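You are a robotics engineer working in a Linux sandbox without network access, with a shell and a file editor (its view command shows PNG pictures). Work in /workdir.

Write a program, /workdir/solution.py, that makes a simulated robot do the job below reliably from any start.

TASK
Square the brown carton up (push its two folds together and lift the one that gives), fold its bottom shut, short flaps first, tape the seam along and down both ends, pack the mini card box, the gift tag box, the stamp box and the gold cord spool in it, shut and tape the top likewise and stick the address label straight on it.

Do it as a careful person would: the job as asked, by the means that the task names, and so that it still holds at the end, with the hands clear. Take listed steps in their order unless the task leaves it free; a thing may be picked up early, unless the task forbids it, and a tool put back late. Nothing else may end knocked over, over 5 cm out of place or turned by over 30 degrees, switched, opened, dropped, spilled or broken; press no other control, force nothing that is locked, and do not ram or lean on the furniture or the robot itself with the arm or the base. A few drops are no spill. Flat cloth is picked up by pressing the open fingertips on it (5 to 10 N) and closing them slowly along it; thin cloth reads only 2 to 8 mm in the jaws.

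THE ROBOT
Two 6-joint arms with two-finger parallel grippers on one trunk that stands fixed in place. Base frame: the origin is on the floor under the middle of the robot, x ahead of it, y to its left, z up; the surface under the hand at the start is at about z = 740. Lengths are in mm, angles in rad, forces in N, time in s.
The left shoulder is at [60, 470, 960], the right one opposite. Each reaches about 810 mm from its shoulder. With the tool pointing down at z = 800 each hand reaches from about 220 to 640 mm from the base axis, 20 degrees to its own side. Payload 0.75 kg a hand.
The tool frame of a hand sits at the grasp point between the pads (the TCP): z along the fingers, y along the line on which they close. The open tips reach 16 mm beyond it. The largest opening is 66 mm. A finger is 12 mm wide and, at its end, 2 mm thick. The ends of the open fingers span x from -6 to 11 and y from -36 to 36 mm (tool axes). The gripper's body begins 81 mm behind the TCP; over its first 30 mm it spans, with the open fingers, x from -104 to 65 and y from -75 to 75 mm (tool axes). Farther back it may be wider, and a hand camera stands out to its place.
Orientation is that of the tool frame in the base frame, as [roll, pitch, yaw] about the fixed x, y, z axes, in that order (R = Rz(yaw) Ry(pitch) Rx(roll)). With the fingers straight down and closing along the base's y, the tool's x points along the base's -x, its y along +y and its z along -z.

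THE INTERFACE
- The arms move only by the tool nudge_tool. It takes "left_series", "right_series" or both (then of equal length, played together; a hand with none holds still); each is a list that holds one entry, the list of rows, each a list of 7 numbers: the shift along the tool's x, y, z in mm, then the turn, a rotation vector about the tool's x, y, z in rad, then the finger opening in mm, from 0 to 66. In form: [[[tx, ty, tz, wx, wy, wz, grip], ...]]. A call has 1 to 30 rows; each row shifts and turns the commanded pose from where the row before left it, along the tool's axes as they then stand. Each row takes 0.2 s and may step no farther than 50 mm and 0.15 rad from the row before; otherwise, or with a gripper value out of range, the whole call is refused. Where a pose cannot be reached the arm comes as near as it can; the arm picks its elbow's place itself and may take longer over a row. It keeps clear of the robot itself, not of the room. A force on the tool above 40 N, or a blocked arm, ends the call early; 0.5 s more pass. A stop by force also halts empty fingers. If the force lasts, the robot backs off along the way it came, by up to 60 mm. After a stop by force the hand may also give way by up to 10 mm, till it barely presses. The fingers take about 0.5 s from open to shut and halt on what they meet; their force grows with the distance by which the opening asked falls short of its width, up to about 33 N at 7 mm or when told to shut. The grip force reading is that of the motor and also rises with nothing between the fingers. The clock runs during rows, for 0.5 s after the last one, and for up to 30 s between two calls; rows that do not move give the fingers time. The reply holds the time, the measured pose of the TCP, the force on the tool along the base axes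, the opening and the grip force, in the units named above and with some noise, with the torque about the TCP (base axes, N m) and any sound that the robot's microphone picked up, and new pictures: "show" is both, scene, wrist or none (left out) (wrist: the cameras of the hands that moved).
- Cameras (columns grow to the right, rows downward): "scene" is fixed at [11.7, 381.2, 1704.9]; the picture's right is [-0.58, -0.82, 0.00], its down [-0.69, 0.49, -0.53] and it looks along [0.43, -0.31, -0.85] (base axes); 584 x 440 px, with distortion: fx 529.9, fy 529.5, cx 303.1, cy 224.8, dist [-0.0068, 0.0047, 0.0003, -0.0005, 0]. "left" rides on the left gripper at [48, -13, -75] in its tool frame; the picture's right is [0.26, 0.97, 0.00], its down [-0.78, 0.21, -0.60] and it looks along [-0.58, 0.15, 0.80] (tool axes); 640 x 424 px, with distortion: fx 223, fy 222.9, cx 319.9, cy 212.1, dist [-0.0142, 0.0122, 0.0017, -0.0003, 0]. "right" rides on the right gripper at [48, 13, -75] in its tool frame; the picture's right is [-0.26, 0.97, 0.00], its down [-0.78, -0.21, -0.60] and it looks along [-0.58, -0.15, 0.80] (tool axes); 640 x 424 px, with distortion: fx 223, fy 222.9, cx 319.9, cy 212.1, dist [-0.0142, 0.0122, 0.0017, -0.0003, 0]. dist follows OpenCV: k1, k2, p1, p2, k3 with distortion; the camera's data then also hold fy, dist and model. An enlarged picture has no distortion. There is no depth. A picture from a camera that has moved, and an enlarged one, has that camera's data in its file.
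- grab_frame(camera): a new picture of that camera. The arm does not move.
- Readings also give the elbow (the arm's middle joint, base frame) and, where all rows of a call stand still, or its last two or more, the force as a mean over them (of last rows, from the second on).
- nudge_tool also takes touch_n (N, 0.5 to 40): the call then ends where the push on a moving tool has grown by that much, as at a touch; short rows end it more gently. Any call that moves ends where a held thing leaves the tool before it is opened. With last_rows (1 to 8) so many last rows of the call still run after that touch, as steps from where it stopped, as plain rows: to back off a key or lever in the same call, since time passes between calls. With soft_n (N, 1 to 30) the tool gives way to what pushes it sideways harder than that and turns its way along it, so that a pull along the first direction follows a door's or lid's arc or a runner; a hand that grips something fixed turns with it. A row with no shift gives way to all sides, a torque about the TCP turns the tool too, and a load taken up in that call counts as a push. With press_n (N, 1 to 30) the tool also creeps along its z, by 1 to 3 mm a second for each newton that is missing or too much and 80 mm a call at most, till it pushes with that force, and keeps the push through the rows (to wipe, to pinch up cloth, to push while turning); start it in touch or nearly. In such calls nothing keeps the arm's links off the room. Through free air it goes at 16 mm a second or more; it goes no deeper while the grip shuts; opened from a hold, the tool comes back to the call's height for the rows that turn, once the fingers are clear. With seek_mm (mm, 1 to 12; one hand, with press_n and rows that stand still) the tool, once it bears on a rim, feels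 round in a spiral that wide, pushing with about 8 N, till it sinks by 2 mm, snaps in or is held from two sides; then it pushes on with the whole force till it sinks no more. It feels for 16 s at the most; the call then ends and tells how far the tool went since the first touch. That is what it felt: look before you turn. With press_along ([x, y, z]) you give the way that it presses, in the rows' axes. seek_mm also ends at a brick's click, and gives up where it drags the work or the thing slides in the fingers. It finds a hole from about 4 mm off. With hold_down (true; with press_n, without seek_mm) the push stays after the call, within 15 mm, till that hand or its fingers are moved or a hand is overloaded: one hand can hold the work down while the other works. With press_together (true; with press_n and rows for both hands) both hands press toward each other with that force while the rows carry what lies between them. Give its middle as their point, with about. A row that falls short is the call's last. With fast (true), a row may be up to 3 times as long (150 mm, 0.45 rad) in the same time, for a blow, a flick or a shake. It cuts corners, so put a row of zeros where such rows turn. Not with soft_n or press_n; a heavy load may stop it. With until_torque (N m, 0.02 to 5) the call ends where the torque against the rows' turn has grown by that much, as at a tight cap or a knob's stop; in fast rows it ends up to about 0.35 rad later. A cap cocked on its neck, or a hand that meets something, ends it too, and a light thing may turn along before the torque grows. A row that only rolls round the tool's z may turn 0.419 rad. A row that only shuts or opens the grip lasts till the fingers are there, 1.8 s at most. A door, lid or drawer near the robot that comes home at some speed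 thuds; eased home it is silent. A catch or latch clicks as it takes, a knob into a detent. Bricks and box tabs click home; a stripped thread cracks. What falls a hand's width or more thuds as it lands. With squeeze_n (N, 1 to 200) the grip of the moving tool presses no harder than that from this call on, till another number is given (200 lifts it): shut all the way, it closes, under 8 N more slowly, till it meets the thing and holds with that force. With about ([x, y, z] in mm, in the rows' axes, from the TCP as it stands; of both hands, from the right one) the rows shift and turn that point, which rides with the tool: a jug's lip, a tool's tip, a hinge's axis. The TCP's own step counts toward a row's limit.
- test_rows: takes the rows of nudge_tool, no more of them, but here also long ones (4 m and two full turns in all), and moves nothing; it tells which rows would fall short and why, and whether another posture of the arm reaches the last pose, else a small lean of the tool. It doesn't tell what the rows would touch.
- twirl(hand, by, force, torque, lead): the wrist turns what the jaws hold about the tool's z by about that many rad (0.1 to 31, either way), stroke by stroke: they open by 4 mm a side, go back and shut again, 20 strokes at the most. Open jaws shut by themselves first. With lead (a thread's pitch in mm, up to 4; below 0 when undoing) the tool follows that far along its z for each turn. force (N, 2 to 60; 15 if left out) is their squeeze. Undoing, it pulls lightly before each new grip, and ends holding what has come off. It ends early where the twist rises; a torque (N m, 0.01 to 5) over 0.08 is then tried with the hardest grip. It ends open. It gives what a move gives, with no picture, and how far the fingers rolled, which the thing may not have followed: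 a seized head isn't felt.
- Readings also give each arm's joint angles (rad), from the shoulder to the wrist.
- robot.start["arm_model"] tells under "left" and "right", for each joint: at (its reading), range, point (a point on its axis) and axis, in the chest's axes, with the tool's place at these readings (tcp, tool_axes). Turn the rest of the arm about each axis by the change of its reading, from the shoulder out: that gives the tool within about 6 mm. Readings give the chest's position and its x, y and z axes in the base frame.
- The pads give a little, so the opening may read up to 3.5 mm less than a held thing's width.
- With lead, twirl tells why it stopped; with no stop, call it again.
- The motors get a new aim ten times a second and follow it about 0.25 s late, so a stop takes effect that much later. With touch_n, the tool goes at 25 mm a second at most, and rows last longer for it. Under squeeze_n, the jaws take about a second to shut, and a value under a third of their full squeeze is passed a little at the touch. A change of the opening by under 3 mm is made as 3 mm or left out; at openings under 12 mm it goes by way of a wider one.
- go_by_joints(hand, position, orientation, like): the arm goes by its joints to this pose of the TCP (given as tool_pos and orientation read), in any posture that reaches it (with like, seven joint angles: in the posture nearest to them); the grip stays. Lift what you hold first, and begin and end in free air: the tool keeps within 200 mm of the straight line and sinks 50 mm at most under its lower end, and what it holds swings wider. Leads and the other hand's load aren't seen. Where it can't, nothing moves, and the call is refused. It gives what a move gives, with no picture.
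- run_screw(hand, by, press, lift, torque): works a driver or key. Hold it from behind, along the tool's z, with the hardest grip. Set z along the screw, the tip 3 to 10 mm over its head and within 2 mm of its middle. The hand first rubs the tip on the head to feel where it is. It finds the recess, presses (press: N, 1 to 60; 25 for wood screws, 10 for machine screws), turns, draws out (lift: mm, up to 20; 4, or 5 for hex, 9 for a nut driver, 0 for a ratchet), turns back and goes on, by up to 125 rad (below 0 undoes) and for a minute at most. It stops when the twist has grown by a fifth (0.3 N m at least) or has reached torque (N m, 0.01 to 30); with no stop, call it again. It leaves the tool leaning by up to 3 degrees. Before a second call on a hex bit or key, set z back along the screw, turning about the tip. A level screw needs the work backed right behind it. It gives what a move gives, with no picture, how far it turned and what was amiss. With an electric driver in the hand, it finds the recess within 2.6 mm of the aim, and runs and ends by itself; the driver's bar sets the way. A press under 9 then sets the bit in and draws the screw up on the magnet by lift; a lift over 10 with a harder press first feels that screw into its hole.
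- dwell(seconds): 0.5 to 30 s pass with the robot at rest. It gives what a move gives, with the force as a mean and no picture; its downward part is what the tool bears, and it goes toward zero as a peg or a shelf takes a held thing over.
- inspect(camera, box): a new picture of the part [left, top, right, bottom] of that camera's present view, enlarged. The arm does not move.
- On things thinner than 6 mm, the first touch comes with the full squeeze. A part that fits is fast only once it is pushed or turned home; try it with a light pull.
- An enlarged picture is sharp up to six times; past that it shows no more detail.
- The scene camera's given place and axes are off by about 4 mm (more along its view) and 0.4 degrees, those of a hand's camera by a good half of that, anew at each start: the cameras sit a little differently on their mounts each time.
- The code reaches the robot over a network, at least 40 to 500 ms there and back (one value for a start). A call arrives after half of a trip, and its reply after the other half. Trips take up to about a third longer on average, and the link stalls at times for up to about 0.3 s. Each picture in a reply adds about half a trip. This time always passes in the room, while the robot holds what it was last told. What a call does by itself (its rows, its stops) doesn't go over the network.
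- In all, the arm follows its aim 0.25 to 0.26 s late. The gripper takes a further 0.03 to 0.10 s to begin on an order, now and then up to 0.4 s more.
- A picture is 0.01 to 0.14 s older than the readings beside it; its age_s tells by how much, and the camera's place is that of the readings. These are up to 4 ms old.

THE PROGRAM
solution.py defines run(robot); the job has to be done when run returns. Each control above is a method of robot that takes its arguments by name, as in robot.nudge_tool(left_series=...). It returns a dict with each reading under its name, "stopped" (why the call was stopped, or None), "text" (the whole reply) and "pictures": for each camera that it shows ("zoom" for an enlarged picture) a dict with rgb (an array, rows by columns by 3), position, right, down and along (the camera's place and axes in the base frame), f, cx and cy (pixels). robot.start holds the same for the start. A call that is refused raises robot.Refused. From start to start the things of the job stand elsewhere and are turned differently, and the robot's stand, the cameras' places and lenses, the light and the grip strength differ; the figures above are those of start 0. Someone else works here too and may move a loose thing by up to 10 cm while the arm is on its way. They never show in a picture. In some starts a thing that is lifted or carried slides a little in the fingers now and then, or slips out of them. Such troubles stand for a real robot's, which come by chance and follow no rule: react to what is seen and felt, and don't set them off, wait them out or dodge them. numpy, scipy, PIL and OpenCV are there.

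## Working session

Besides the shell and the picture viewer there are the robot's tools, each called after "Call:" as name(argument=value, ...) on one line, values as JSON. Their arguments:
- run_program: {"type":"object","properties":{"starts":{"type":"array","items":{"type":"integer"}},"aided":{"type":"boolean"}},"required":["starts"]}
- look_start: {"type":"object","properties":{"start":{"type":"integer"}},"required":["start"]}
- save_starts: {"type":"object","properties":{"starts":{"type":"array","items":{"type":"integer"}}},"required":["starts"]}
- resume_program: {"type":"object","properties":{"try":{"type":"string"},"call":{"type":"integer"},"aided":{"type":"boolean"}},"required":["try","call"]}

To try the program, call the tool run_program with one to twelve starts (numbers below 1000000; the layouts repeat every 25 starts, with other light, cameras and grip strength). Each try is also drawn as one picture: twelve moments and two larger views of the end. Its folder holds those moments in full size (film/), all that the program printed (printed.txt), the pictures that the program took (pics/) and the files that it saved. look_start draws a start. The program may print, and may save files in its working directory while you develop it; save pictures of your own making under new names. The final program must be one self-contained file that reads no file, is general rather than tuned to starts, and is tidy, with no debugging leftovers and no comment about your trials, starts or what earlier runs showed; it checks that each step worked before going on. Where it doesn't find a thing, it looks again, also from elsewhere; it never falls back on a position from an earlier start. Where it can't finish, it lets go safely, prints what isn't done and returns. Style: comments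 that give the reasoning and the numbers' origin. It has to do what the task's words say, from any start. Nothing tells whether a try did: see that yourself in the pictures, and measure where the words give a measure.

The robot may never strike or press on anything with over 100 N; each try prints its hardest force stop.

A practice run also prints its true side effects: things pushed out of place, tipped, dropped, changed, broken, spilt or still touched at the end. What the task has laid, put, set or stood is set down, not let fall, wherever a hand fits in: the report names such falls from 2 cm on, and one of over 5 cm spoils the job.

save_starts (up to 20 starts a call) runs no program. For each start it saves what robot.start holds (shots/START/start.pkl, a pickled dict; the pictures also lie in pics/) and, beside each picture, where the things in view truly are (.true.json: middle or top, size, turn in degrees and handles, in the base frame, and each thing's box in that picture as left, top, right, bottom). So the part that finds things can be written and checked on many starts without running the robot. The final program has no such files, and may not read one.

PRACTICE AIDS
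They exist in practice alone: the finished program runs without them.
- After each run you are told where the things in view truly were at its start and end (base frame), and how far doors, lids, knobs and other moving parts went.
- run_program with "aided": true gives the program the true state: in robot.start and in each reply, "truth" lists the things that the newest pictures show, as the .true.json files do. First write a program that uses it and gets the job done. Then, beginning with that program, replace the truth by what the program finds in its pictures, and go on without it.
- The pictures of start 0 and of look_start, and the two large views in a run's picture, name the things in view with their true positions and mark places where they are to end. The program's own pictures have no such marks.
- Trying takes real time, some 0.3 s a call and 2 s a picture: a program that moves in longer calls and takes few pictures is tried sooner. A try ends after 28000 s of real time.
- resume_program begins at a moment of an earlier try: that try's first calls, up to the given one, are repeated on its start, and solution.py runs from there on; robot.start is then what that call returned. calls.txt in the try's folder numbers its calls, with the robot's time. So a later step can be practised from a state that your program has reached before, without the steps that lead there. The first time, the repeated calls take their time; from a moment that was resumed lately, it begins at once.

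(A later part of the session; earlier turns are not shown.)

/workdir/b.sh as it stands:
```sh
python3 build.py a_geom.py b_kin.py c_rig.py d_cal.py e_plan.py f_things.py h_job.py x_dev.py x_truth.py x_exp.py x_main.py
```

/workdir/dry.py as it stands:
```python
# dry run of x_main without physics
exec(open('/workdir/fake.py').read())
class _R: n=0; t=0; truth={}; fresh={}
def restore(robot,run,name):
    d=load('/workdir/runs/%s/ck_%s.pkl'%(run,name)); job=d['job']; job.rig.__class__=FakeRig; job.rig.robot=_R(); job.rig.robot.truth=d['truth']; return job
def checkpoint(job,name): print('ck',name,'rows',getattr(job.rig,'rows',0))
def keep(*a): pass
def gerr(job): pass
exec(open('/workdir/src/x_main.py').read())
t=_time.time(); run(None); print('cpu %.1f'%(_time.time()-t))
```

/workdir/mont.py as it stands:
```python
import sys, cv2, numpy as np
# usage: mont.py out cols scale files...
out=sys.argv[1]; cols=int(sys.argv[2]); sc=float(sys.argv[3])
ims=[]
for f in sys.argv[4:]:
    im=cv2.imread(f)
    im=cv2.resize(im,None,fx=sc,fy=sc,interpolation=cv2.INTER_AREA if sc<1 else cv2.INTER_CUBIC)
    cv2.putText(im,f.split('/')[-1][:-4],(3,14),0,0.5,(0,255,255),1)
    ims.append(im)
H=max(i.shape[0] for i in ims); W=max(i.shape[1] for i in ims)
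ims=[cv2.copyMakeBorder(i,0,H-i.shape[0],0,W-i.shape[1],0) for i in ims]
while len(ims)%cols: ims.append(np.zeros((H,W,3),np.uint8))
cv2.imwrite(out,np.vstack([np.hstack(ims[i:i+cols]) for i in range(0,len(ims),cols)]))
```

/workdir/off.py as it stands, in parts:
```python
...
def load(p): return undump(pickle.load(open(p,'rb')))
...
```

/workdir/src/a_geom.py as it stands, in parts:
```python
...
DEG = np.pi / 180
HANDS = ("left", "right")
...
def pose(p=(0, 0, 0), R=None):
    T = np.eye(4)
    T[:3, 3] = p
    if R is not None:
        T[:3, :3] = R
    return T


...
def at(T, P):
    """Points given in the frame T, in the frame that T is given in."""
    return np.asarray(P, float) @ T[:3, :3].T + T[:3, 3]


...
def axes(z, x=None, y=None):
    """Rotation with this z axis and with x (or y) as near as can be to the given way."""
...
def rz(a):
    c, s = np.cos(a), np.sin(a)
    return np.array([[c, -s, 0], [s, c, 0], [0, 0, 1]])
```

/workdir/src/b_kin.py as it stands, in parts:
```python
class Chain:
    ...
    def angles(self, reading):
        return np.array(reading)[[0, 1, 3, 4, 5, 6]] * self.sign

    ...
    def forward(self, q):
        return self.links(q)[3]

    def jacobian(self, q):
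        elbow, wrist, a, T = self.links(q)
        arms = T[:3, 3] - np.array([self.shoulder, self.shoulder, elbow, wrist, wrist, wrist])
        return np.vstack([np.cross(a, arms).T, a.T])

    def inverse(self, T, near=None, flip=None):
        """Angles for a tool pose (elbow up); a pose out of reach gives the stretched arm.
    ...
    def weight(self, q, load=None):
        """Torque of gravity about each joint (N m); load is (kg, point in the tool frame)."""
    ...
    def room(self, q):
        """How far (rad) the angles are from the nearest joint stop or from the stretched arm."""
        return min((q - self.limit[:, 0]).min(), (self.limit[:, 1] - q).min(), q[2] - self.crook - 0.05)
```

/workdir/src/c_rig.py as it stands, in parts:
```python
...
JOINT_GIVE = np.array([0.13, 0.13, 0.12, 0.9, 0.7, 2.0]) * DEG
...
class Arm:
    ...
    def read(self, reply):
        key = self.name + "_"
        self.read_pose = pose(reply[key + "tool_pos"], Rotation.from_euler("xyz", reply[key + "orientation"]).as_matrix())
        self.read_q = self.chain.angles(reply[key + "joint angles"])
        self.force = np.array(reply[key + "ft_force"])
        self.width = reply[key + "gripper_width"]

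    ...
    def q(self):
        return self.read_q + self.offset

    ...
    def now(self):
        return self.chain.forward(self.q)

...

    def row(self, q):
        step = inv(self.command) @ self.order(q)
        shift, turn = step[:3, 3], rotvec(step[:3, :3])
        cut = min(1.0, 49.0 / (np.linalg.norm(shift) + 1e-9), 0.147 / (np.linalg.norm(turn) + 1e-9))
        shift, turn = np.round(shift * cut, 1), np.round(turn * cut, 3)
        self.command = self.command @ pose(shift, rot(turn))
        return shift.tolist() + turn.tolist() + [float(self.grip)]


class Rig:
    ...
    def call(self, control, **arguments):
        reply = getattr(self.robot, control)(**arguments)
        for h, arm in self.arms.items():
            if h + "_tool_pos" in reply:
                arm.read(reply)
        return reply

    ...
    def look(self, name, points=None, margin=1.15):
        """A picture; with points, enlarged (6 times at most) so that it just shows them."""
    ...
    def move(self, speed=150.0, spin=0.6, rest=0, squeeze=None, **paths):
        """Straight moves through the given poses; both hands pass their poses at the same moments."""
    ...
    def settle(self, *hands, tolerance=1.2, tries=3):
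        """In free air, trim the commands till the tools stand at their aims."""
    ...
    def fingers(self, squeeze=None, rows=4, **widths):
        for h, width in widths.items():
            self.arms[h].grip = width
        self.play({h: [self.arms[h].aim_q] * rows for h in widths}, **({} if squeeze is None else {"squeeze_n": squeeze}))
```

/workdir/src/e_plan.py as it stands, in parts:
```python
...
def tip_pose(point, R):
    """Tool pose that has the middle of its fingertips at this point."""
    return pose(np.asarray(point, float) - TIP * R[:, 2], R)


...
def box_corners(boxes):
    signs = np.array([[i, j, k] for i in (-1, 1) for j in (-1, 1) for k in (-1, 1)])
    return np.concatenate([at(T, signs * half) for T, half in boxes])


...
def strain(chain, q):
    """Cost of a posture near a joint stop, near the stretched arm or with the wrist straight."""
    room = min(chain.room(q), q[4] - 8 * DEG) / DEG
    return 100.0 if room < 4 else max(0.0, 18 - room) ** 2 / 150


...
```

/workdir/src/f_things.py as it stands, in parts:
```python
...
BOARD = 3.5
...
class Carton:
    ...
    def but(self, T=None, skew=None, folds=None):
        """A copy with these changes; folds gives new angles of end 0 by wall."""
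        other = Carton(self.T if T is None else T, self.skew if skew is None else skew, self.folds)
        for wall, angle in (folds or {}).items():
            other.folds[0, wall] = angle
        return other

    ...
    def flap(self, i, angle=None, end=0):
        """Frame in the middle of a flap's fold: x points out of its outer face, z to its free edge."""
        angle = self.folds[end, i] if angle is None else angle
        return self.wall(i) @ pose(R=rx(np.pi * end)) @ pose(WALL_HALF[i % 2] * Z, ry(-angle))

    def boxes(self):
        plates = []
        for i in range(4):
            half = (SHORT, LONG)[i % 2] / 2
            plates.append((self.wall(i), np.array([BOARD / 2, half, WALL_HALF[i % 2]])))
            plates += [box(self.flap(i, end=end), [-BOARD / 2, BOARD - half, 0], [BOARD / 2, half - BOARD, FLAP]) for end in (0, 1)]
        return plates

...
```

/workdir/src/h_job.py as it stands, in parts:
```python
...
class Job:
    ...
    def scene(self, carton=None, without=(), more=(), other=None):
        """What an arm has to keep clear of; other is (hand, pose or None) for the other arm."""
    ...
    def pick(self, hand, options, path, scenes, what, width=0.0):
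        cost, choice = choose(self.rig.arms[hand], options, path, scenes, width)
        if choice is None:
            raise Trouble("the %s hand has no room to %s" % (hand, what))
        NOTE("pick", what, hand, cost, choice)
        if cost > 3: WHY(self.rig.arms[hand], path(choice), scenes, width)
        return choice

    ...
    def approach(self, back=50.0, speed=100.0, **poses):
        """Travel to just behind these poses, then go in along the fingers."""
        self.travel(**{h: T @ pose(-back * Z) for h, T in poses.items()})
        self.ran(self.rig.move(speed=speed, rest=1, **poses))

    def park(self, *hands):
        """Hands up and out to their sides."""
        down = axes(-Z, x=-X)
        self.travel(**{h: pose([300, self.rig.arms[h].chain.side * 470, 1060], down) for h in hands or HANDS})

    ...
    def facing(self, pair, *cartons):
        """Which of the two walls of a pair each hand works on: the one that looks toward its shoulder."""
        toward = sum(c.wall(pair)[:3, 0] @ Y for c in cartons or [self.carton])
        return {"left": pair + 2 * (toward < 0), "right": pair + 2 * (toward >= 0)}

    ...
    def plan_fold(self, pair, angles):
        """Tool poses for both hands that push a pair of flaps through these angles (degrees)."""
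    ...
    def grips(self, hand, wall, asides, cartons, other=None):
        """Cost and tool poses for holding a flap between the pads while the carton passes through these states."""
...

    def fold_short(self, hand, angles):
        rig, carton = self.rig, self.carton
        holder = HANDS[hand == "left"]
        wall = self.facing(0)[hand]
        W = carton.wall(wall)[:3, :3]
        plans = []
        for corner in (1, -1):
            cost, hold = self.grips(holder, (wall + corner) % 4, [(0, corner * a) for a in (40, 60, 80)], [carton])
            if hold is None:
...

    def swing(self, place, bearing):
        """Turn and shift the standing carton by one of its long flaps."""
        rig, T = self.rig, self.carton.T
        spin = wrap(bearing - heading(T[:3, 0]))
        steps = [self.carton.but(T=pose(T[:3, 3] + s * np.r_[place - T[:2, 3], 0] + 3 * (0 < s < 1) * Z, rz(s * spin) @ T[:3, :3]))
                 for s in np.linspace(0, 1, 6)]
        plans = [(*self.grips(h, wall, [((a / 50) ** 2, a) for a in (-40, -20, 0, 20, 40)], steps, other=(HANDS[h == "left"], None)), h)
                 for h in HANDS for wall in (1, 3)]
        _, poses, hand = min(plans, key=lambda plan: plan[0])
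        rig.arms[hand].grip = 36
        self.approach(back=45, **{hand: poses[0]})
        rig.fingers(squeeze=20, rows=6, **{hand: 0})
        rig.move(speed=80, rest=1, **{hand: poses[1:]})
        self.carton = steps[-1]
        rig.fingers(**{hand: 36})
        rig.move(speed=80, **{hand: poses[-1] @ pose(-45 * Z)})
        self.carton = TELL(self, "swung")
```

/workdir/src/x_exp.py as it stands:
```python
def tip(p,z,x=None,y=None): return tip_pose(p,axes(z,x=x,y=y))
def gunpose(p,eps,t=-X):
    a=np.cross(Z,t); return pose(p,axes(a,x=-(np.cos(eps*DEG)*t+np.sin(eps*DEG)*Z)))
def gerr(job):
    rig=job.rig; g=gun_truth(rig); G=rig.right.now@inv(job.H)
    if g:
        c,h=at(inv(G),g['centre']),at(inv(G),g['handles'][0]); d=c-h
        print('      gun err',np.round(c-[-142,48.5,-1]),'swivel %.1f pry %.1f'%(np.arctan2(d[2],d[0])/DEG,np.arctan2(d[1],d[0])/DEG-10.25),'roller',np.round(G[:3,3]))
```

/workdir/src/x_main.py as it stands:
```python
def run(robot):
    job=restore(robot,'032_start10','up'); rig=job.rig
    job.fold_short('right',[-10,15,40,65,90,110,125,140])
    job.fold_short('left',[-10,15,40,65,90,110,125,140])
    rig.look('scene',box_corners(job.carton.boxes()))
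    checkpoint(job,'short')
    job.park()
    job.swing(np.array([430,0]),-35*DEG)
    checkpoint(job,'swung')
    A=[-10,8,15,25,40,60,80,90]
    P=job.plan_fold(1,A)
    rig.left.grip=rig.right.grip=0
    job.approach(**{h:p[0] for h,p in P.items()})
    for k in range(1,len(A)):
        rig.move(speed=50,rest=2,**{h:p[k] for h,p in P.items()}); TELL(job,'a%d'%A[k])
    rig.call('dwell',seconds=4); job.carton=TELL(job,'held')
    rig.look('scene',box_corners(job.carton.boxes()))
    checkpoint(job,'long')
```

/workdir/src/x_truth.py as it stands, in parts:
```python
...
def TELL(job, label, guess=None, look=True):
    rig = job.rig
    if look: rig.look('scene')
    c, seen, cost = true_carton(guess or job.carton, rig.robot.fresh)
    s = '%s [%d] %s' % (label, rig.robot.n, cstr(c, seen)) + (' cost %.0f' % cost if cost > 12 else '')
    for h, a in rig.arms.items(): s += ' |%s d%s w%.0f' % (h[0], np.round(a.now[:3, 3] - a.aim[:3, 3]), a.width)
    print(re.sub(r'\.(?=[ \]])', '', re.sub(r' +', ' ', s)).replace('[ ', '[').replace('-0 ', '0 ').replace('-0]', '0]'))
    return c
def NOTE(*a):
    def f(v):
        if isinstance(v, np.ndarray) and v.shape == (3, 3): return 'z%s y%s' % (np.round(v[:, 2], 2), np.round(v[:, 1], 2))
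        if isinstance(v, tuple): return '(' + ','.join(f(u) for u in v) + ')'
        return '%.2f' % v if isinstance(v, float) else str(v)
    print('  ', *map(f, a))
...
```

View /workdir/v/m.png

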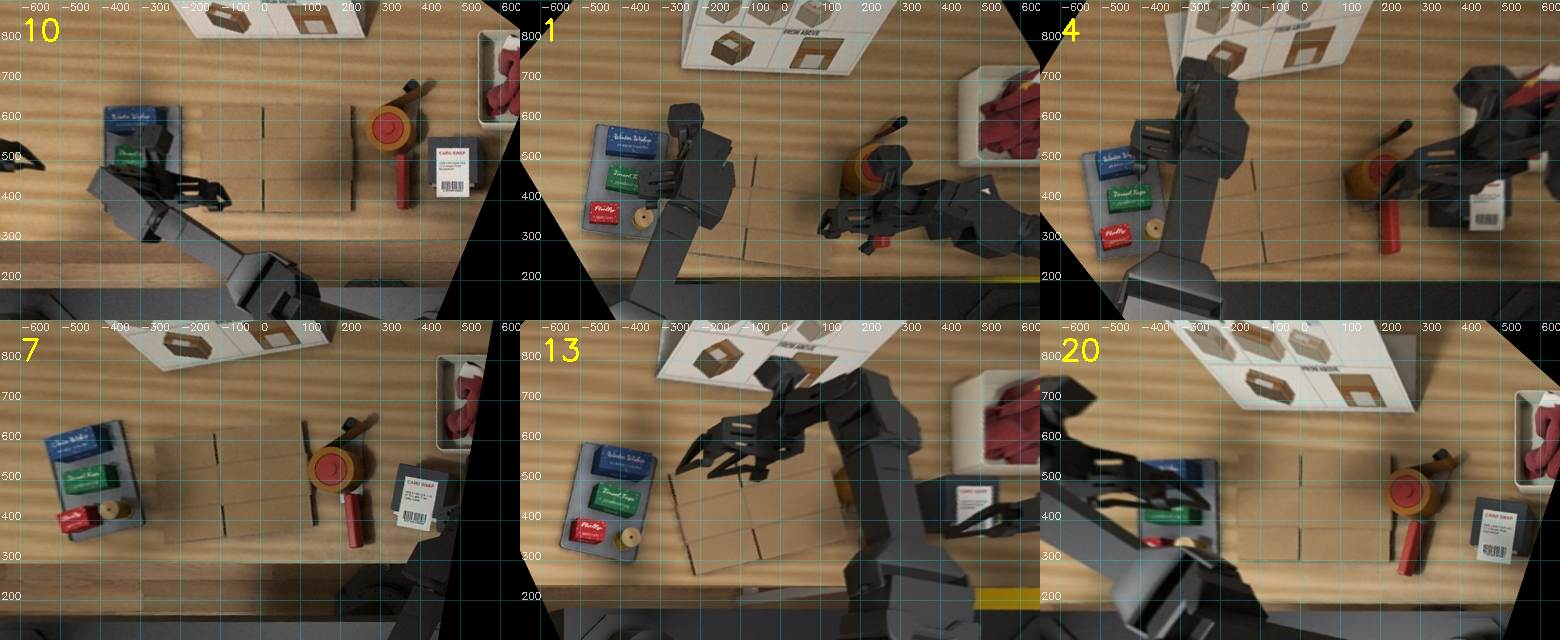

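```bash
cd /workdir && python3 - <<'E'
p='/workdir/src/e_plan.py'; s=open(p).read()
s=s.replace('''    room = min(chain.room(q), q[4] - 8 * DEG) / DEG
    return 100.0 if room < 4 else max(0.0, 18 - room) ** 2 / 150''','''    room = min(chain.room(q), q[4] - 8 * DEG) / DEG
    spare = (chain.upper + chain.fore) * (1 - np.cos((q[2] - chain.crook) / 2))       # mm of reach that are left
    return 100.0 if room < 4 or spare < 12 else max(0.0, 18 - room, (32 - spare) * 0.8) ** 2 / 150''')
open(p,'w').write(s)
p='/workdir/src/x_main.py'; s=open(p).read()
s=s.replace("    job.fold_short('right'","    job.swing(np.array([400,0]),-90*DEG)\n    job.fold_short('right'").replace("430,0","425,0")
open(p,'w').write(s)
E
sh b.sh && python3 dry.py
```

```text
   grip left 1 1.70 (20,-50,-1)
   grip left 3 0.23 (0,10,-1)
   grip right 1 1.63 (-20,50,1)
   grip right 3 0.40 (0,-20,1)
   grip left 1 0.51 (80,-30,1)
   push 1 2.46 (25,0,150,25)
   grip left 3 0.04 (-40,0,-1)
   push -1 5.03 (25,20,15,40)
       #0 short 2 ball[ 6 -4 0] at[ 349 -122 996] strain 0.0[ 35 13 94 40 73 -158]
       #6 short 6 ball[ -98 -9 -108] at[ 320 -100 1025] strain 0.0[ 41 36 73 33 74 -151]
       #7 short 12 ball[ -98 -9 -108] at[ 319 -108 1013] strain 0.0[ 41 36 75 32 72 -152]
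   grip right 3 0.09 (80,0,-1)
   push 1 3.81 (25,0,180,40)
       #0 short 1 ball[0 4 0] at[351 139 997] strain 0.0[-33 20 84 -37 87 155]
       #7 short 9 ball[ -74 9 -108] at[ 338 67 1014] strain 0.0[-47 49 50 -15 101 142]
   grip right 1 0.30 (-80,20,1)
   push -1 1.62 (25,0,-30,40)
ck short rows 315
   grip left 1 1.45 (0,-40,1)
   grip left 3 0.80 (-20,20,-1)
   grip right 1 12.00 None
   grip right 3 0.50 (0,-10,1)
ck swung rows 403
   pick fold a flap left 0.43 (z[-0.13 -0.64 -0.76] y[ 0.66  0.52 -0.55],0,62,0)
   pick fold a flap right 0.35 (z[ 0.34  0.49 -0.8 ] y[-0.63 -0.51 -0.58],0,62,0)
ck long rows 486
cpu 1.6
```

Call:
resume_program(try="032_start10", call=93, aided=true)

```text
start 10: the program ran to its end; ended at 334 s after 83 calls; force stops 0; side effects: swap is still touched; swap back is still touched; swap left bottom is still touched; picture: runs/035_start10/film.png
truly, at the start (base frame, mm): brown carton middle [498.0, 40.0, 742.0], turned -90.0 degrees; mini card box middle [588.0, 295.0, 761.0], turned -88.0 degrees; brown carton inside top [453.0, 40.0, 823.0], turned -90.0 degrees; gift tag box middle [498.0, 290.0, 758.0], turned -93.0 degrees; stamp box middle [410.0, 338.0, 759.0], turned -86.0 degrees; gold cord spool middle [410.0, 243.0, 761.0], turned 90.0 degrees; address label middle [447.0, -495.0, 815.0], turned -90.0 degrees; goods tray middle [498.0, 295.0, 745.0], turned -90.0 degrees; brown carton back bottom flap middle [407.0, -120.0, 751.0], turned to 0.0 degrees (shut 90.0, open 0.0); brown carton right bottom flap middle [411.0, -150.0, 745.0], turned to -0.0 degrees (shut 90.0, open 0.0); brown carton front bottom flap middle [407.0, 40.0, 742.0], turned to 0.0 degrees (shut 90.0, open 0.0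); brown carton left bottom flap middle [411.0, 70.0, 748.0], turned to 0.0 degrees (shut 90.0, open 0.0); brown carton back wall middle [498.0, -120.0, 751.0], turned to 178.0 degrees (shut 90.0, open 0.0); brown carton right wall middle [498.0, -150.0, 745.0], turned to 2.0 degrees (shut 90.0, open 0.0); brown carton left wall middle [498.0, 70.0, 748.0], turned to 2.0 degrees (shut 90.0, open 0.0); brown carton back top flap middle [589.0, -120.0, 751.0], turned to 0.0 degrees (shut 90.0, open 0.0)
truly, at the end (base frame, mm): brown carton middle [329.0, 62.0, 871.0], turned -45.0 degrees; mini card box middle [599.0, 304.0, 761.0], turned -91.0 degrees; gift tag box middle [509.0, 304.0, 758.0], turned -96.0 degrees; stamp box middle [423.0, 357.0, 759.0], turned -89.0 degrees; gold cord spool middle [418.0, 262.0, 761.0], turned 87.0 degrees; address label middle [447.0, -495.0, 815.0], turned -90.0 degrees; brown carton back bottom flap middle [468.0, -19.0, 963.0], turned to 1.4 degrees (shut 90.0, open 0.0); brown carton back wall middle [469.0, -18.0, 871.0], turned to 166.1 degrees (shut 90.0, open 0.0); brown carton right bottom flap middle [475.0, -59.0, 959.0], turned to -1.4 degrees (shut 90.0, open 0.0); brown carton front bottom flap middle [330.0, 62.0, 963.0], turned to 1.5 degrees (shut 90.0, open 0.0); brown carton right wall middle [476.0, -58.0, 871.0], turned to 13.9 degrees (shut 90.0, open 0.0); brown carton left bottom flap middle [330.0, 115.0, 956.0], turned to -23.0 degrees (shut 90.0, open 0.0); brown carton left wall middle [322.0, 101.0, 872.0], turned to 13.9 degrees (shut 90.0, open 0.0); brown carton back top flap middle [469.0, -18.0, 780.0], turned to -0.7 degrees (shut 90.0, open 0.0); brown carton right top flap middle [476.0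, -58.0, 784.0], turned to 0.0 degrees (shut 90.0, open 0.0); brown carton front top flap middle [329.0, 62.0, 780.0], turned to 0.5 degrees (shut 90.0, open 0.0)
truly, parts that move: brown carton back bottom flap turns from 90 (shut) to 0 (open) degrees: 0 at the start, -3.3 to 11 on the way, 1.4 at the end; brown carton right bottom flap turns from 90 (shut) to 0 (open) degrees: -0 at the start, -2 to 14 on the way, -1.4 at the end; brown carton front bottom flap turns from 90 (shut) to 0 (open) degrees: 0 at the start, -1.6 to 13.2 on the way, 1.5 at the end; brown carton left bottom flap turns from 90 (shut) to 0 (open) degrees: 0 at the start, -45.9 to 9.2 on the way, -23 at the end; brown carton back wall turns from 90 (shut) to 0 (open) degrees: 178 at the start, 98.8 to 178 on the way, 166.1 at the end; brown carton right wall turns from 90 (shut) to 0 (open) degrees: 2 at the start, 2 to 81.2 on the way, 13.9 at the end; brown carton left wall turns from 90 (shut) to 0 (open) degrees: 2 at the start, 2 to 81.2 on the way, 13.9 at the end; brown carton back top flap turns from 90 (shut) to 0 (open) degrees: 0 at the start, -0.7 to 3.3 on the way, -0.7 at the end
88 980] strain 0.0[-43 29 81 -12 53 26]
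       #7 short 11 ball[ -98 9 -108] at[ 474 41 1018] strain 0.0[-43 30 83 -9 51 25]
a15 [130] K[416 58 871] hd -95 up[0 0 57] skew 72 F0[-1,0,0,-1] F1[0,?,1,?] |l d[0 0 0] w0 |r d[3 -4 2] w3
a40 [132] K[415 58 871] hd -95 up[0 0 57] skew 72 F0[-1,0,0,-1] F1[?,1,1,?] |l d[0 -2 1] w0 |r d[3 -2 2] w3
a65 [134] K[411 58 872] hd -94 up[0 0 57] skew 71 F0[-1,1,0,-1] F1[?,0,1,?] |l d[1 1 0] w0 |r d[1 -1 1] w3
a90 [136] K[409 57 871] hd -94 up[0 0 57] skew 70 F0[-1,2,3,-1] F1[?,0,1,?] |l d[4 -2 15] w0 |r d[1 1 1] w3
a110 [138] K[410 57 871] hd -94 up[0 0 57] skew 71 F0[-1,3,4,-1] F1[?,0,1,?] |l d[6 -8 33] w0 |r d[1 4 1] w3
a125 [140] K[411 54 871] hd -95 up[0 0 57] skew 72 F0[-1,4,1,-1] F1[?,2,1,?] |l d[9 -12 44] w0 |r d[1 5 1] w3
a140 [142] K[411 50 871] hd -96 up[0 0 57] skew 75 F0[-1,5,-12,-1] F1[?,3,1,?] |l d[16 -9 52] w0 |r d[1 4 1] w3
creased [144] K[408 40 871] hd -96 up[0 0 57] skew 77 F0[-1,1,-46,-1] F1[?,2,1,?] |l d[4 -1 8] w0 |r d[4 -4 1] w3
off [148] K[407 41 871] hd -97 up[0 0 57] skew 77 F0[-1,1,-24,-1] F1[?,?,1,1] |l d[1 -1 0] w0 |r d[-1 0 -8] w36
== checkpoint short at call 149, t=294.3
   grip left 1 1.37 (0,-40,1)
   grip left 3 0.85 (-20,20,-1)
   grip right 1 12.00 None
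   grip right 3 0.76 (20,-20,1)
swung [157] K[423 -3 871] hd -35 up[0 0 57] skew 77 F0[-1,1,-24,-1] F1[0,?,?,1] |l d[-2 -1 1] w0 |r d[1 -1 2] w36
== checkpoint swung at call 157, t=312.4
   pick fold a flap left 0.44 (z[-0.13 -0.64 -0.76] y[ 0.66  0.51 -0.55],0,62,0)
   pick fold a flap right 0.36 (z[ 0.35  0.49 -0.8 ] y[-0.64 -0.5  -0.58],0,62,0)
a8 [161] K[425 0 871] hd -37 up[0 0 57] skew 77 F0[-1,6,-24,7] F1[?,1,?,1] |l d[9 9 2] w0 |r d[-3 2 0] w0
a15 [163] K[427 4 871] hd -39 up[0 0 57] skew 75 F0[-1,11,-24,13] F1[?,1,?,1] |l d[17 17 2] w0 |r d[-4 2 0] w0
a25 [165] K[403 15 871] hd -38 up[0 0 57] skew 39 F0[-2,5,-24,5] F1[?,0,?,1] |l d[6 5 1] w0 |r d[-3 4 2] w0
a40 [167] K[402 17 871] hd -42 up[0 0 57] skew 28 F0[-2,4,-24,4] F1[?,0,?,0] |l d[6 4 3] w0 |r d[-3 3 2] w0
a60 [169] K[401 20 871] hd -46 up[0 0 57] skew 18 F0[-2,3,-23,3] F1[0,0,?,?] |l d[6 4 5] w0 |r d[-4 3 1] w0
a80 [171] K[401 21 871] hd -48 up[0 0 57] skew 15 F0[-1,2,-23,2] F1[0,0,?,?] |l d[7 4 6] w0 |r d[-5 4 1] w0
a90 [173] K[399 22 871] hd -45 up[0 0 57] skew 14 F0[-1,1,-23,2] F1[0,-1,?,?] |l d[7 3 8] w0 |r d[-4 4 4] w0
held [175] K[399 22 871] hd -45 up[0 0 57] skew 14 F0[-1,1,-23,2] F1[0,-1,?,?] |l d[7 3 8] w0 |r d[-4 4 4] w0
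== checkpoint long at call 176, t=333.9
```

```bash
cd /workdir && head -32 runs/035_start10/printed.txt | cut -c1-200
```

```text
   grip left 1 1.70 (20,-50,-1)
   grip left 3 0.23 (0,10,-1)
   grip right 1 1.63 (-20,50,1)
   grip right 3 0.40 (0,-20,1)
swung [100] K[397 1 871] hd -91 up[0 0 57] skew 81 F0[0,0,-1,-1] F1[?,0,?,1] |l d[0 1 0] w36 |r d[-1 0 -2] w36
   grip left 1 0.51 (60,-30,1)
   push 1 2.43 (25,0,150,25)
   grip left 3 0.04 (-40,0,-1)
   push -1 5.02 (25,20,15,40)
       #0 short 2 ball[ 6 -4 0] at[ 344 -121 996] strain 0.0[ 35 12 95 40 72 -158]
       #6 short 6 ball[ -98 -9 -108] at[ 316 -98 1025] strain 0.0[ 42 36 74 33 73 -150]
       #7 short 12 ball[ -98 -9 -108] at[ 315 -107 1013] strain 0.0[ 41 36 76 32 72 -152]
a15 [106] K[402 10 872] hd -90 up[0 0 57] skew 76 F0[11,0,-1,-1] F1[0,0,?,?] |l d[7 10 -1] w3 |r d[9 -14 1] w0
a40 [108] K[412 32 871] hd -90 up[0 0 57] skew 68 F0[14,-3,-1,-1] F1[0,0,?,?] |l d[18 21 -2] w3 |r d[19 -21 8] w0
a65 [110] K[432 56 872] hd -87 up[0 0 57] skew 44 F0[4,-1,-1,-1] F1[0,0,?,?] |l d[16 18 -2] w3 |r d[6 -7 1] w0
a90 [112] K[431 56 872] hd -87 up[0 0 57] skew 43 F0[1,1,-1,-1] F1[0,1,?,?] |l d[12 13 -3] w3 |r d[-1 0 2] w0
a110 [114] K[432 57 871] hd -87 up[0 0 57] skew 42 F0[2,0,-1,-1] F1[0,0,?,?] |l d[11 10 -3] w3 |r d[4 4 20] w0
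a125 [116] K[431 57 871] hd -87 up[0 0 57] skew 42 F0[2,0,-1,-1] F1[0,0,?,?] |l d[10 8 -2] w3 |r d[6 12 36] w0
a140 [118] K[430 57 871] hd -87 up[0 0 57] skew 42 F0[2,1,-1,-1] F1[0,0,?,?] |l d[9 6 -3] w3 |r d[8 21 48] w0
creased [120] K[430 57 871] hd -86 up[0 0 57] skew 41 F0[2,1,-1,-1] F1[0,0,?,?] |l d[9 6 -3] w3 |r d[8 21 48] w0
off [124] K[414 39 871] hd -93 up[0 0 57] skew 60 F0[1,0,-1,-1] F1[0,0,?,?] |l d[0 -1 -1] w36 |r d[0 -2 0] w0
   grip right 3 0.28 (80,-20,-1)
   push 1 3.54 (25,10,150,25)
       #0 short 3 ball[6 4 0] at[389 193 997] strain 0.0[ -27 30 67 -29 108 -149]
       #5 short 2 ball[ -8 62 -86] at[ 363 84 1016] strain 0.2[ -42 44 55 -17 103 -163]
       #6 short 6 ball[ -8 62 -86] at[365 86 999] strain 0.2[ -42 45 56 -15 102 -162]
       #7 short 6 ball[ 0 0 -160] at[ 453 110 1028] strain 0.1[ -42 45 57 -13 101 -162]
   grip right 1 0.53 (-60,30,1)
   push -1 4.37 (15,10,-30,50)
       #0 short 2 ball[-5 -3 7] at[480 131 993] strain 0.0[-26 28 69 -34 75 48]
       #5 short 9 ball[ 8 -62 -86] at[362 86 997] strain 0.0[-43 28 80 -14 55 28]
       #6 short 7 ball[ 8 -62 -86] at[364 88 980] strain 0.0[-43 29 81 -12 53 26]
```

```bash
cd /workdir
python3 - <<'E'
p='/workdir/src/c_rig.py'; s=open(p).read()
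s=s.replace('''    def row(self, q):''','''    def pressing(self, T, force, point=(0, 0, 16)):
        """The aim that leaves the tool at T while this point of it pushes with the force (N, base frame)."""
        q = self.chain.inverse(T, flip=False)
        torque = self.chain.jacobian(q).T @ np.r_[force, np.cross(T[:3, :3] @ point, force)] / 1000
        return self.chain.forward(q + JOINT_GIVE * torque)

    def row(self, q):''')
open(p,'w').write(s)
p='/workdir/src/h_job.py'; s=open(p).read()
i=s.index('    def fold_short('); j=s.index('    def swing(')
s=s[:i]+'''    def fold_short(self, hand, held, angles):
        rig, carton = self.rig, self.carton
        holder = HANDS[hand == "left"]
        wall = self.facing(0)[hand]
        W = carton.wall(wall)[:3, :3]
        corner = 1 if held == (wall + 1) % 4 else -1
        hold = self.grips(holder, held, [((80 - a) / 100, corner * a) for a in (40, 60, 80)], [carton])[1][0]
        scenes = [self.scene(carton.but(folds={wall: a * DEG}), other=(holder, hold)) for a in angles]

        def pushing(choice):
            lean, last, twist, aside = choice
            poses = []
            for a in angles:
                z = W @ [-np.tan(np.interp(a, [0, angles[-1]], [32, last]) * DEG), corner * np.tan(lean * DEG), -1]
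                point = [BOARD / 2 + 2, corner * np.interp(a, [30, 80], [63, aside]), 66]
                poses.append(tip_pose(at(carton.flap(wall, a * DEG), point), axes(z, y=rz(twist * DEG) @ W[:, 0])))
            return poses

        options = [(abs(lean - 25) / 30 + last / 40 + (50 - aside) / 30, (lean, last, twist + half, aside)) for lean in (15, 25, 35)
                   for last in (0, 10, 20) for twist in (-30, -15, 0, 15, 30) for half in (0, 180) for aside in (50, 40, 25)]
        poses = pushing(self.pick(hand, options, pushing, scenes, "fold a short flap"))
        rig.arms[holder].grip, rig.arms[hand].grip = 36, 0
        self.approach(back=45, **{holder: hold, hand: poses[0]})
        rig.settle(holder, tries=1)
        rig.fingers(squeeze=20, rows=6, **{holder: 0})
        for a, T in zip(angles[1:], poses[1:]):
            force = -np.interp(a, [0, 15, 135], [0, 4.5, 8]) * carton.flap(wall, a * DEG)[:3, 0]
            rig.move(speed=50, rest=1, **{hand: rig.arms[hand].pressing(T, force), holder: rig.arms[holder].pressing(hold, -force * [1, 1, 0])})
            TELL(self, "a%d" % a)
            NOTE("miss", np.round(rig.arms[hand].now[:3, 3] - T[:3, 3]), np.round(rig.arms[holder].now[:3, 3] - hold[:3, 3]))
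        rig.call("dwell", seconds=5)
        TELL(self, "creased")
        rig.move(speed=80, rest=1, **{hand: [poses[-3], poses[-3] @ pose(-100 * Z)], holder: hold})
        rig.fingers(**{holder: 36})
        rig.move(speed=80, rest=1, **{holder: hold @ pose(-45 * Z)})
        self.carton = TELL(self, "off")

'''+s[j:]
open(p,'w').write(s)
E
cat > src/x_main.py <<'E'
def run(robot):
    job=restore(robot,'032_start10','up'); rig=job.rig
    job.swing(np.array([400,0]),-90*DEG)
    job.fold_short('left',1,[-10,15,35,60,90,110,125,140])
    checkpoint(job,'s1')
    assert job.carton.folds[0,2]>0.7 or 'FakeRig' in globals()
    job.fold_short('right',1,[-10,15,35,60,90,110,125,140])
    rig.look('scene',box_corners(job.carton.boxes()))
    checkpoint(job,'short')
    assert job.carton.folds[0,0]>0.7 or 'FakeRig' in globals()
    job.park()
    job.swing(np.array([425,0]),-35*DEG)
    checkpoint(job,'swung')
    A=[-10,8,15,25,40,60,80,90]
    P=job.plan_fold(1,A)
    rig.left.grip=rig.right.grip=0
    job.approach(**{h:p[0] for h,p in P.items()})
    for k in range(1,len(A)):
        rig.move(speed=50,rest=2,**{h:p[k] for h,p in P.items()}); TELL(job,'a%d'%A[k])
    rig.call('dwell',seconds=4); job.carton=TELL(job,'held')
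    rig.look('scene',box_corners(job.carton.boxes()))
    checkpoint(job,'long')
E
sh b.sh && python3 dry.py
```

```text
   grip left 1 1.70 (20,-50,-1)
   grip left 3 0.23 (0,10,-1)
   grip right 1 1.63 (-20,50,1)
   grip right 3 0.40 (0,-20,1)
   grip right 1 0.25 (-80,20,-1)
   pick fold a short flap left 1.63 (25,0,-30,40)
   miss [-2. -3. -0.] [-1.  4.  1.]
   miss [-2. -2. -2.] [-1.  4.  1.]
   miss [-3. -1. -5.] [-1.  3.  1.]
   miss [-2.  2. -7.] [-0.  0.  0.]
   miss [-1.  5. -8.] [ 1. -2. -1.]
   miss [-1.  6. -8.] [ 1. -4. -1.]
   miss [ 0.  8. -7.] [ 1. -5. -2.]
ck s1 rows 182
   grip left 1 0.57 (80,-30,1)
   pick fold a short flap right 2.43 (25,0,150,25)
   miss [-1.  3.  0.] [-2. -4.  1.]
   miss [-1.  2. -2.] [-2. -4.  1.]
   miss [-2.  1. -5.] [-2. -3.  1.]
   miss [-2. -2. -7.] [-0.  0. -0.]
   miss [-2. -4. -8.] [ 1.  2. -1.]
   miss [-2. -5. -8.] [ 2.  4. -1.]
   miss [-1. -7. -7.] [ 3.  6. -2.]
ck short rows 311
   grip left 1 1.45 (0,-40,1)
   grip left 3 0.80 (-20,20,-1)
   grip right 1 12.00 None
   grip right 3 0.50 (0,-10,1)
ck swung rows 400
   pick fold a flap left 0.43 (z[-0.13 -0.64 -0.76] y[ 0.66  0.52 -0.55],0,62,0)
   pick fold a flap right 0.35 (z[ 0.34  0.49 -0.8 ] y[-0.63 -0.51 -0.58],0,62,0)
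ck long rows 483
cpu 0.9
```

Call:
resume_program(try="032_start10", call=93, aided=true)

```text
start 10: the program ran to its end; ended at 331 s after 83 calls; force stops 0; side effects: swap back bottom is still touched; swap front bottom is still touched; picture: runs/036_start10/film.png
truly, at the start (base frame, mm): brown carton middle [498.0, 40.0, 742.0], turned -90.0 degrees; mini card box middle [588.0, 295.0, 761.0], turned -88.0 degrees; brown carton inside top [453.0, 40.0, 823.0], turned -90.0 degrees; gift tag box middle [498.0, 290.0, 758.0], turned -93.0 degrees; stamp box middle [410.0, 338.0, 759.0], turned -86.0 degrees; gold cord spool middle [410.0, 243.0, 761.0], turned 90.0 degrees; address label middle [447.0, -495.0, 815.0], turned -90.0 degrees; goods tray middle [498.0, 295.0, 745.0], turned -90.0 degrees; brown carton back bottom flap middle [407.0, -120.0, 751.0], turned to 0.0 degrees (shut 90.0, open 0.0); brown carton right bottom flap middle [411.0, -150.0, 745.0], turned to -0.0 degrees (shut 90.0, open 0.0); brown carton front bottom flap middle [407.0, 40.0, 742.0], turned to 0.0 degrees (shut 90.0, open 0.0); brown carton left bottom flap middle [411.0, 70.0, 748.0], turned to 0.0 degrees (shut 90.0, open 0.0); brown carton back wall middle [498.0, -120.0, 751.0], turned to 178.0 degrees (shut 90.0, open 0.0); brown carton right wall middle [498.0, -150.0, 745.0], turned to 2.0 degrees (shut 90.0, open 0.0); brown carton left wall middle [498.0, 70.0, 748.0], turned to 2.0 degrees (shut 90.0, open 0.0); brown carton back top flap middle [589.0, -120.0, 751.0], turned to 0.0 degrees (shut 90.0, open 0.0)
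truly, at the end (base frame, mm): brown carton middle [377.0, -73.0, 871.0], turned -38.0 degrees; mini card box middle [588.0, 295.0, 761.0], turned -88.0 degrees; brown carton inside top [427.0, -8.0, 916.0], turned -38.0 degrees; gift tag box middle [498.0, 290.0, 758.0], turned -93.0 degrees; stamp box middle [410.0, 338.0, 759.0], turned -86.0 degrees; gold cord spool middle [410.0, 243.0, 761.0], turned 90.0 degrees; address label middle [447.0, -495.0, 815.0], turned -90.0 degrees; brown carton back bottom flap middle [456.0, 22.0, 924.0], turned to 87.4 degrees (shut 90.0, open 0.0); brown carton front bottom flap middle [402.0, -41.0, 922.0], turned to 90.3 degrees (shut 90.0, open 0.0); brown carton left bottom flap middle [372.0, 34.0, 918.0], turned to 90.0 degrees (shut 90.0, open 0.0); brown carton back wall middle [481.0, 54.0, 871.0], turned to 91.4 degrees (shut 90.0, open 0.0); brown carton right bottom flap middle [486.0, -53.0, 918.0], turned to 90.0 degrees (shut 90.0, open 0.0); brown carton left wall middle [341.0, 59.0, 871.0], turned to 88.6 degrees (shut 90.0, open 0.0); brown carton right wall middle [517.0, -78.0, 871.0], turned to 88.6 degrees (shut 90.0, open 0.0); brown carton back top flap middle [481.0, 55.0, 780.0], turned to -1.5 degrees (shut 90.0, open 0.0); brown carton front top flap middle [380.0, -70.0, 780.0], turned to 5.3 degrees (shut 90.0, open 0.0)
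truly, parts that move: brown carton back bottom flap turns from 90 (shut) to 0 (open) degrees: 0 at the start, -1.2 to 87.4 on the way, 87.4 at the end; brown carton right bottom flap turns from 90 (shut) to 0 (open) degrees: -0 at the start, -0 to 142.8 on the way, 90 at the end; brown carton front bottom flap turns from 90 (shut) to 0 (open) degrees: 0 at the start, -8.4 to 90.3 on the way, 90.3 at the end; brown carton left bottom flap turns from 90 (shut) to 0 (open) degrees: 0 at the start, -1.2 to 148.6 on the way, 90 at the end; brown carton back wall turns from 90 (shut) to 0 (open) degrees: 178 at the start, 88.9 to 178 on the way, 91.4 at the end; brown carton right wall turns from 90 (shut) to 0 (open) degrees: 2 at the start, 2 to 91.1 on the way, 88.6 at the end; brown carton left wall turns from 90 (shut) to 0 (open) degrees: 2 at the start, 2 to 91.1 on the way, 88.6 at the end; brown carton back top flap turns from 90 (shut) to 0 (open) degrees: 0 at the start, -4.1 to 1.2 on the way, -1.5 at the end
d -91 up[0 0 57] skew 88 F0[28,0,89,-1] F1[0,?,0,?] |l d[3 3 -3] w2 |r d[8 -7 3] w0
   miss [ 7. -5.  1.] [ 1. -0. -2.]
a60 [134] K[385 -5 871] hd -92 up[0 0 57] skew 89 F0[52,0,89,-1] F1[0,-2,?,?] |l d[0 3 -3] w2 |r d[11 -9 7] w0
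   miss [ 9. -8.  2.] [-1.  0. -2.]
a90 [136] K[384 -4 871] hd -93 up[0 0 57] skew 90 F0[89,0,89,-1] F1[0,-2,?,?] |l d[-2 1 -1] w2 |r d[10 -5 9] w0
   miss [ 7. -7.  1.] [-2.  1. -1.]
a110 [138] K[383 -5 871] hd -93 up[0 0 57] skew 90 F0[114,0,89,-1] F1[0,-2,?,?] |l d[-3 -1 -1] w2 |r d[5 -1 10] w0
   miss [ 4. -6.  1.] [-2.  1. -2.]
a125 [140] K[383 -4 871] hd -93 up[0 0 57] skew 90 F0[132,0,89,-1] F1[0,-2,?,?] |l d[-4 -2 0] w2 |r d[-1 5 6] w0
   miss [-3. -2. -2.] [-2.  2. -1.]
a140 [142] K[384 -4 871] hd -93 up[0 0 57] skew 90 F0[143,0,89,-1] F1[0,-1,?,?] |l d[-5 -4 1] w2 |r d[0 8 10] w0
   miss [-1.  1.  3.] [-2.  2. -1.]
creased [144] K[384 -4 871] hd -93 up[0 0 57] skew 90 F0[143,0,89,-1] F1[0,-1,?,?] |l d[-5 -4 1] w2 |r d[0 8 10] w0
off [148] K[386 -8 871] hd -93 up[0 0 57] skew 91 F0[85,0,88,-1] F1[0,?,?,1] |l d[0 0 -2] w36 |r d[2 -2 -2] w0
== checkpoint short at call 149, t=291.5
   grip left 1 1.35 (0,-40,1)
   grip left 3 0.94 (0,30,-1)
   grip right 1 12.00 None
   grip right 3 0.40 (0,-10,1)
swung [157] K[429 -7 871] hd -36 up[0 0 57] skew 88 F0[85,0,88,-1] F1[0,?,?,1] |l d[-3 0 0] w36 |r d[1 0 2] w36
== checkpoint swung at call 157, t=309.5
   pick fold a flap left 0.44 (z[-0.14 -0.64 -0.76] y[ 0.67  0.51 -0.55],0,62,0)
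   pick fold a flap right 0.35 (z[ 0.35  0.48 -0.8 ] y[-0.64 -0.5  -0.58],0,62,0)
a8 [161] K[431 -5 871] hd -37 up[0 0 57] skew 88 F0[85,5,88,7] F1[?,0,?,1] |l d[9 9 -1] w0 |r d[0 -1 1] w0
a15 [163] K[434 -3 871] hd -37 up[0 0 57] skew 88 F0[85,10,88,16] F1[?,1,?,0] |l d[17 17 2] w0 |r d[0 -1 1] w0
a25 [165] K[434 -3 871] hd -38 up[0 0 57] skew 88 F0[85,14,88,26] F1[?,1,?,0] |l d[23 21 3] w0 |r d[1 -1 3] w0
a40 [167] K[431 -7 871] hd -38 up[0 0 57] skew 89 F0[86,19,88,43] F1[?,-1,?,4] |l d[28 25 6] w0 |r d[1 -1 3] w0
a60 [169] K[430 -9 871] hd -38 up[0 0 57] skew 89 F0[88,39,89,64] F1[?,-1,?,5] |l d[27 22 11] w0 |r d[1 -2 3] w0
a80 [171] K[429 -10 871] hd -38 up[0 0 57] skew 89 F0[89,68,89,82] F1[?,-2,?,5] |l d[21 15 15] w0 |r d[2 1 7] w0
a90 [173] K[429 -9 871] hd -38 up[0 0 57] skew 89 F0[90,86,90,90] F1[?,-2,?,5] |l d[19 11 14] w0 |r d[3 2 10] w0
held [175] K[429 -9 871] hd -38 up[0 0 57] skew 89 F0[90,87,90,90] F1[?,-2,?,5] |l d[18 10 13] w0 |r d[3 2 10] w0
== checkpoint long at call 176, t=331.0
```

```bash
cd /workdir
cat > t3.py <<'E'
exec(open('/workdir/off.py').read())
job=load('/workdir/runs/036_start10/ck_long.pkl')['job']
for h,a in job.rig.arms.items():
    print(h,np.round(a.q/DEG),np.round((a.q-a.aim_q)/DEG,2),a.force, a.now[:3,3])
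    qc=a.chain.inverse(a.command,a.read_q); print('  read-cmd',np.round((a.read_q-qc)/DEG,2),'weight',a.chain.weight(a.q), 'drag',a.drag/DEG,'bias',a.bias/DEG)
    J=a.chain.jacobian(a.q)[:3]; print(np.round(J@np.diag(JOINT_GIVE)@J.T/1000,2))
E
python3 t3.py; P=(runs/036_start10/pics/*.png); n=${#P[@]}; python3 mont.py v/m.png 3 0.9 ${P[n-8]} ${P[n-6]} ${P[n-1]}; sed -n 5,25p runs/036_start10/printed.txt | cut -c1-160
```

```text
left [-36.  39.  65. -42.  62.  23.] [ 1.94 -0.72 -0.83 -0.26 -0.11 -0.11] [4.6 1.9 7. ] [462.95  27.4  938.63]
  read-cmd [ 2.01  0.16 -0.74  0.33  0.15 -0.48] weight [ 0.   11.37  5.04  0.55  0.18 -0.04] drag [-0.06  0.6   0.48 -0.12 -0.13  0.28] bias [ 0.   -0.01  0.04 -0.01 -0.02  0.02]
[[ 0.99  0.32  0.12]
 [ 0.32  0.68 -0.35]
 [ 0.12 -0.35  1.26]]
right [ 51.  22.  92.   4.  27. -83.] [-0.1  -0.69 -0.21 -0.01 -0.8  -0.36] [0.  1.2 9. ] [411.84 -26.99 936.24]
  read-cmd [-0.36 -0.04 -0.12 -0.15 -0.22 -0.21] weight [ 0.    9.54  5.   -0.09  0.61 -0.04] drag [ 0.25  0.6   0.48  0.12 -0.13 -0.28] bias [ 0.  0.  0.  0. -0.  0.]
[[ 0.73 -0.19  0.32]
 [-0.19  0.6   0.38]
 [ 0.32  0.38  1.25]]
swung [100] K[398 1 871] hd -91 up[0 0 57] skew 81 F0[0,0,-1,0] F1[?,0,?,1] |l d[0 0 1] w36 |r d[-1 0 -2] w36
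   grip right 1 0.25 (-80,20,-1)
   pick fold a short flap left 1.42 (25,0,-30,40)
a15 [106] K[395 1 872] hd -92 up[0 0 57] skew 82 F0[0,0,10,0] F1[0,?,0,?] |l d[7 6 1] w0 |r d[0 -4 -6] w3
   miss [5. 4. 0.] [-1. -0. -5.]
a35 [108] K[396 1 872] hd -92 up[0 0 57] skew 82 F0[0,0,25,-1] F1[0,?,0,?] |l d[11 9 6] w0 |r d[1 -5 -6] w3
   miss [9. 7. 4.] [ 0. -1. -5.]
a60 [110] K[393 -1 871] hd -91 up[0 0 57] skew 82 F0[0,0,42,-4] F1[?,-1,0,?] |l d[17 9 16] w0 |r d[0 -4 -5] w3
   miss [15.  8. 11.] [-0. -1. -5.]
a90 [112] K[390 -4 871] hd -91 up[0 0 57] skew 84 F0[0,-1,66,-8] F1[?,-3,0,?] |l d[21 4 29] w0 |r d[-2 -1 -5] w3
   miss [19.  6. 22.] [-2. -1. -5.]
a110 [114] K[385 -9 871] hd -90 up[0 0 57] skew 88 F0[0,-1,103,-1] F1[?,-4,0,?] |l d[10 -2 18] w0 |r d[-5 3 -4] w3
   miss [ 9.  3. 10.] [-4.  0. -5.]
a125 [116] K[387 -8 871] hd -90 up[0 0 57] skew 87 F0[0,-1,128,-1] F1[?,-2,0,?] |l d[-3 -6 9] w0 |r d[-5 5 -4] w3
   miss [-3.  0.  1.] [-4.  1. -5.]
a140 [118] K[387 -8 871] hd -90 up[0 0 57] skew 87 F0[0,0,148,-1] F1[?,-2,0,?] |l d[-2 -5 6] w0 |r d[-5 7 -3] w3
   miss [-2.  2. -1.] [-3.  1. -5.]
creased [120] K[387 -8 871] hd -90 up[0 0 57] skew 87 F0[0,0,149,-1] F1[?,-2,0,?] |l d[-2 -5 6] w0 |r d[-5 7 -3] w3
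off [124] K[391 -6 871] hd -91 up[0 0 57] skew 88 F0[0,0,89,-1] F1[?,?,0,0] |l d[1 -2 2] w0 |r d[0 2 -3] w36
== checkpoint s1 at call 124, t=258.6
   grip left 1 0.57 (80,-30,1)
```

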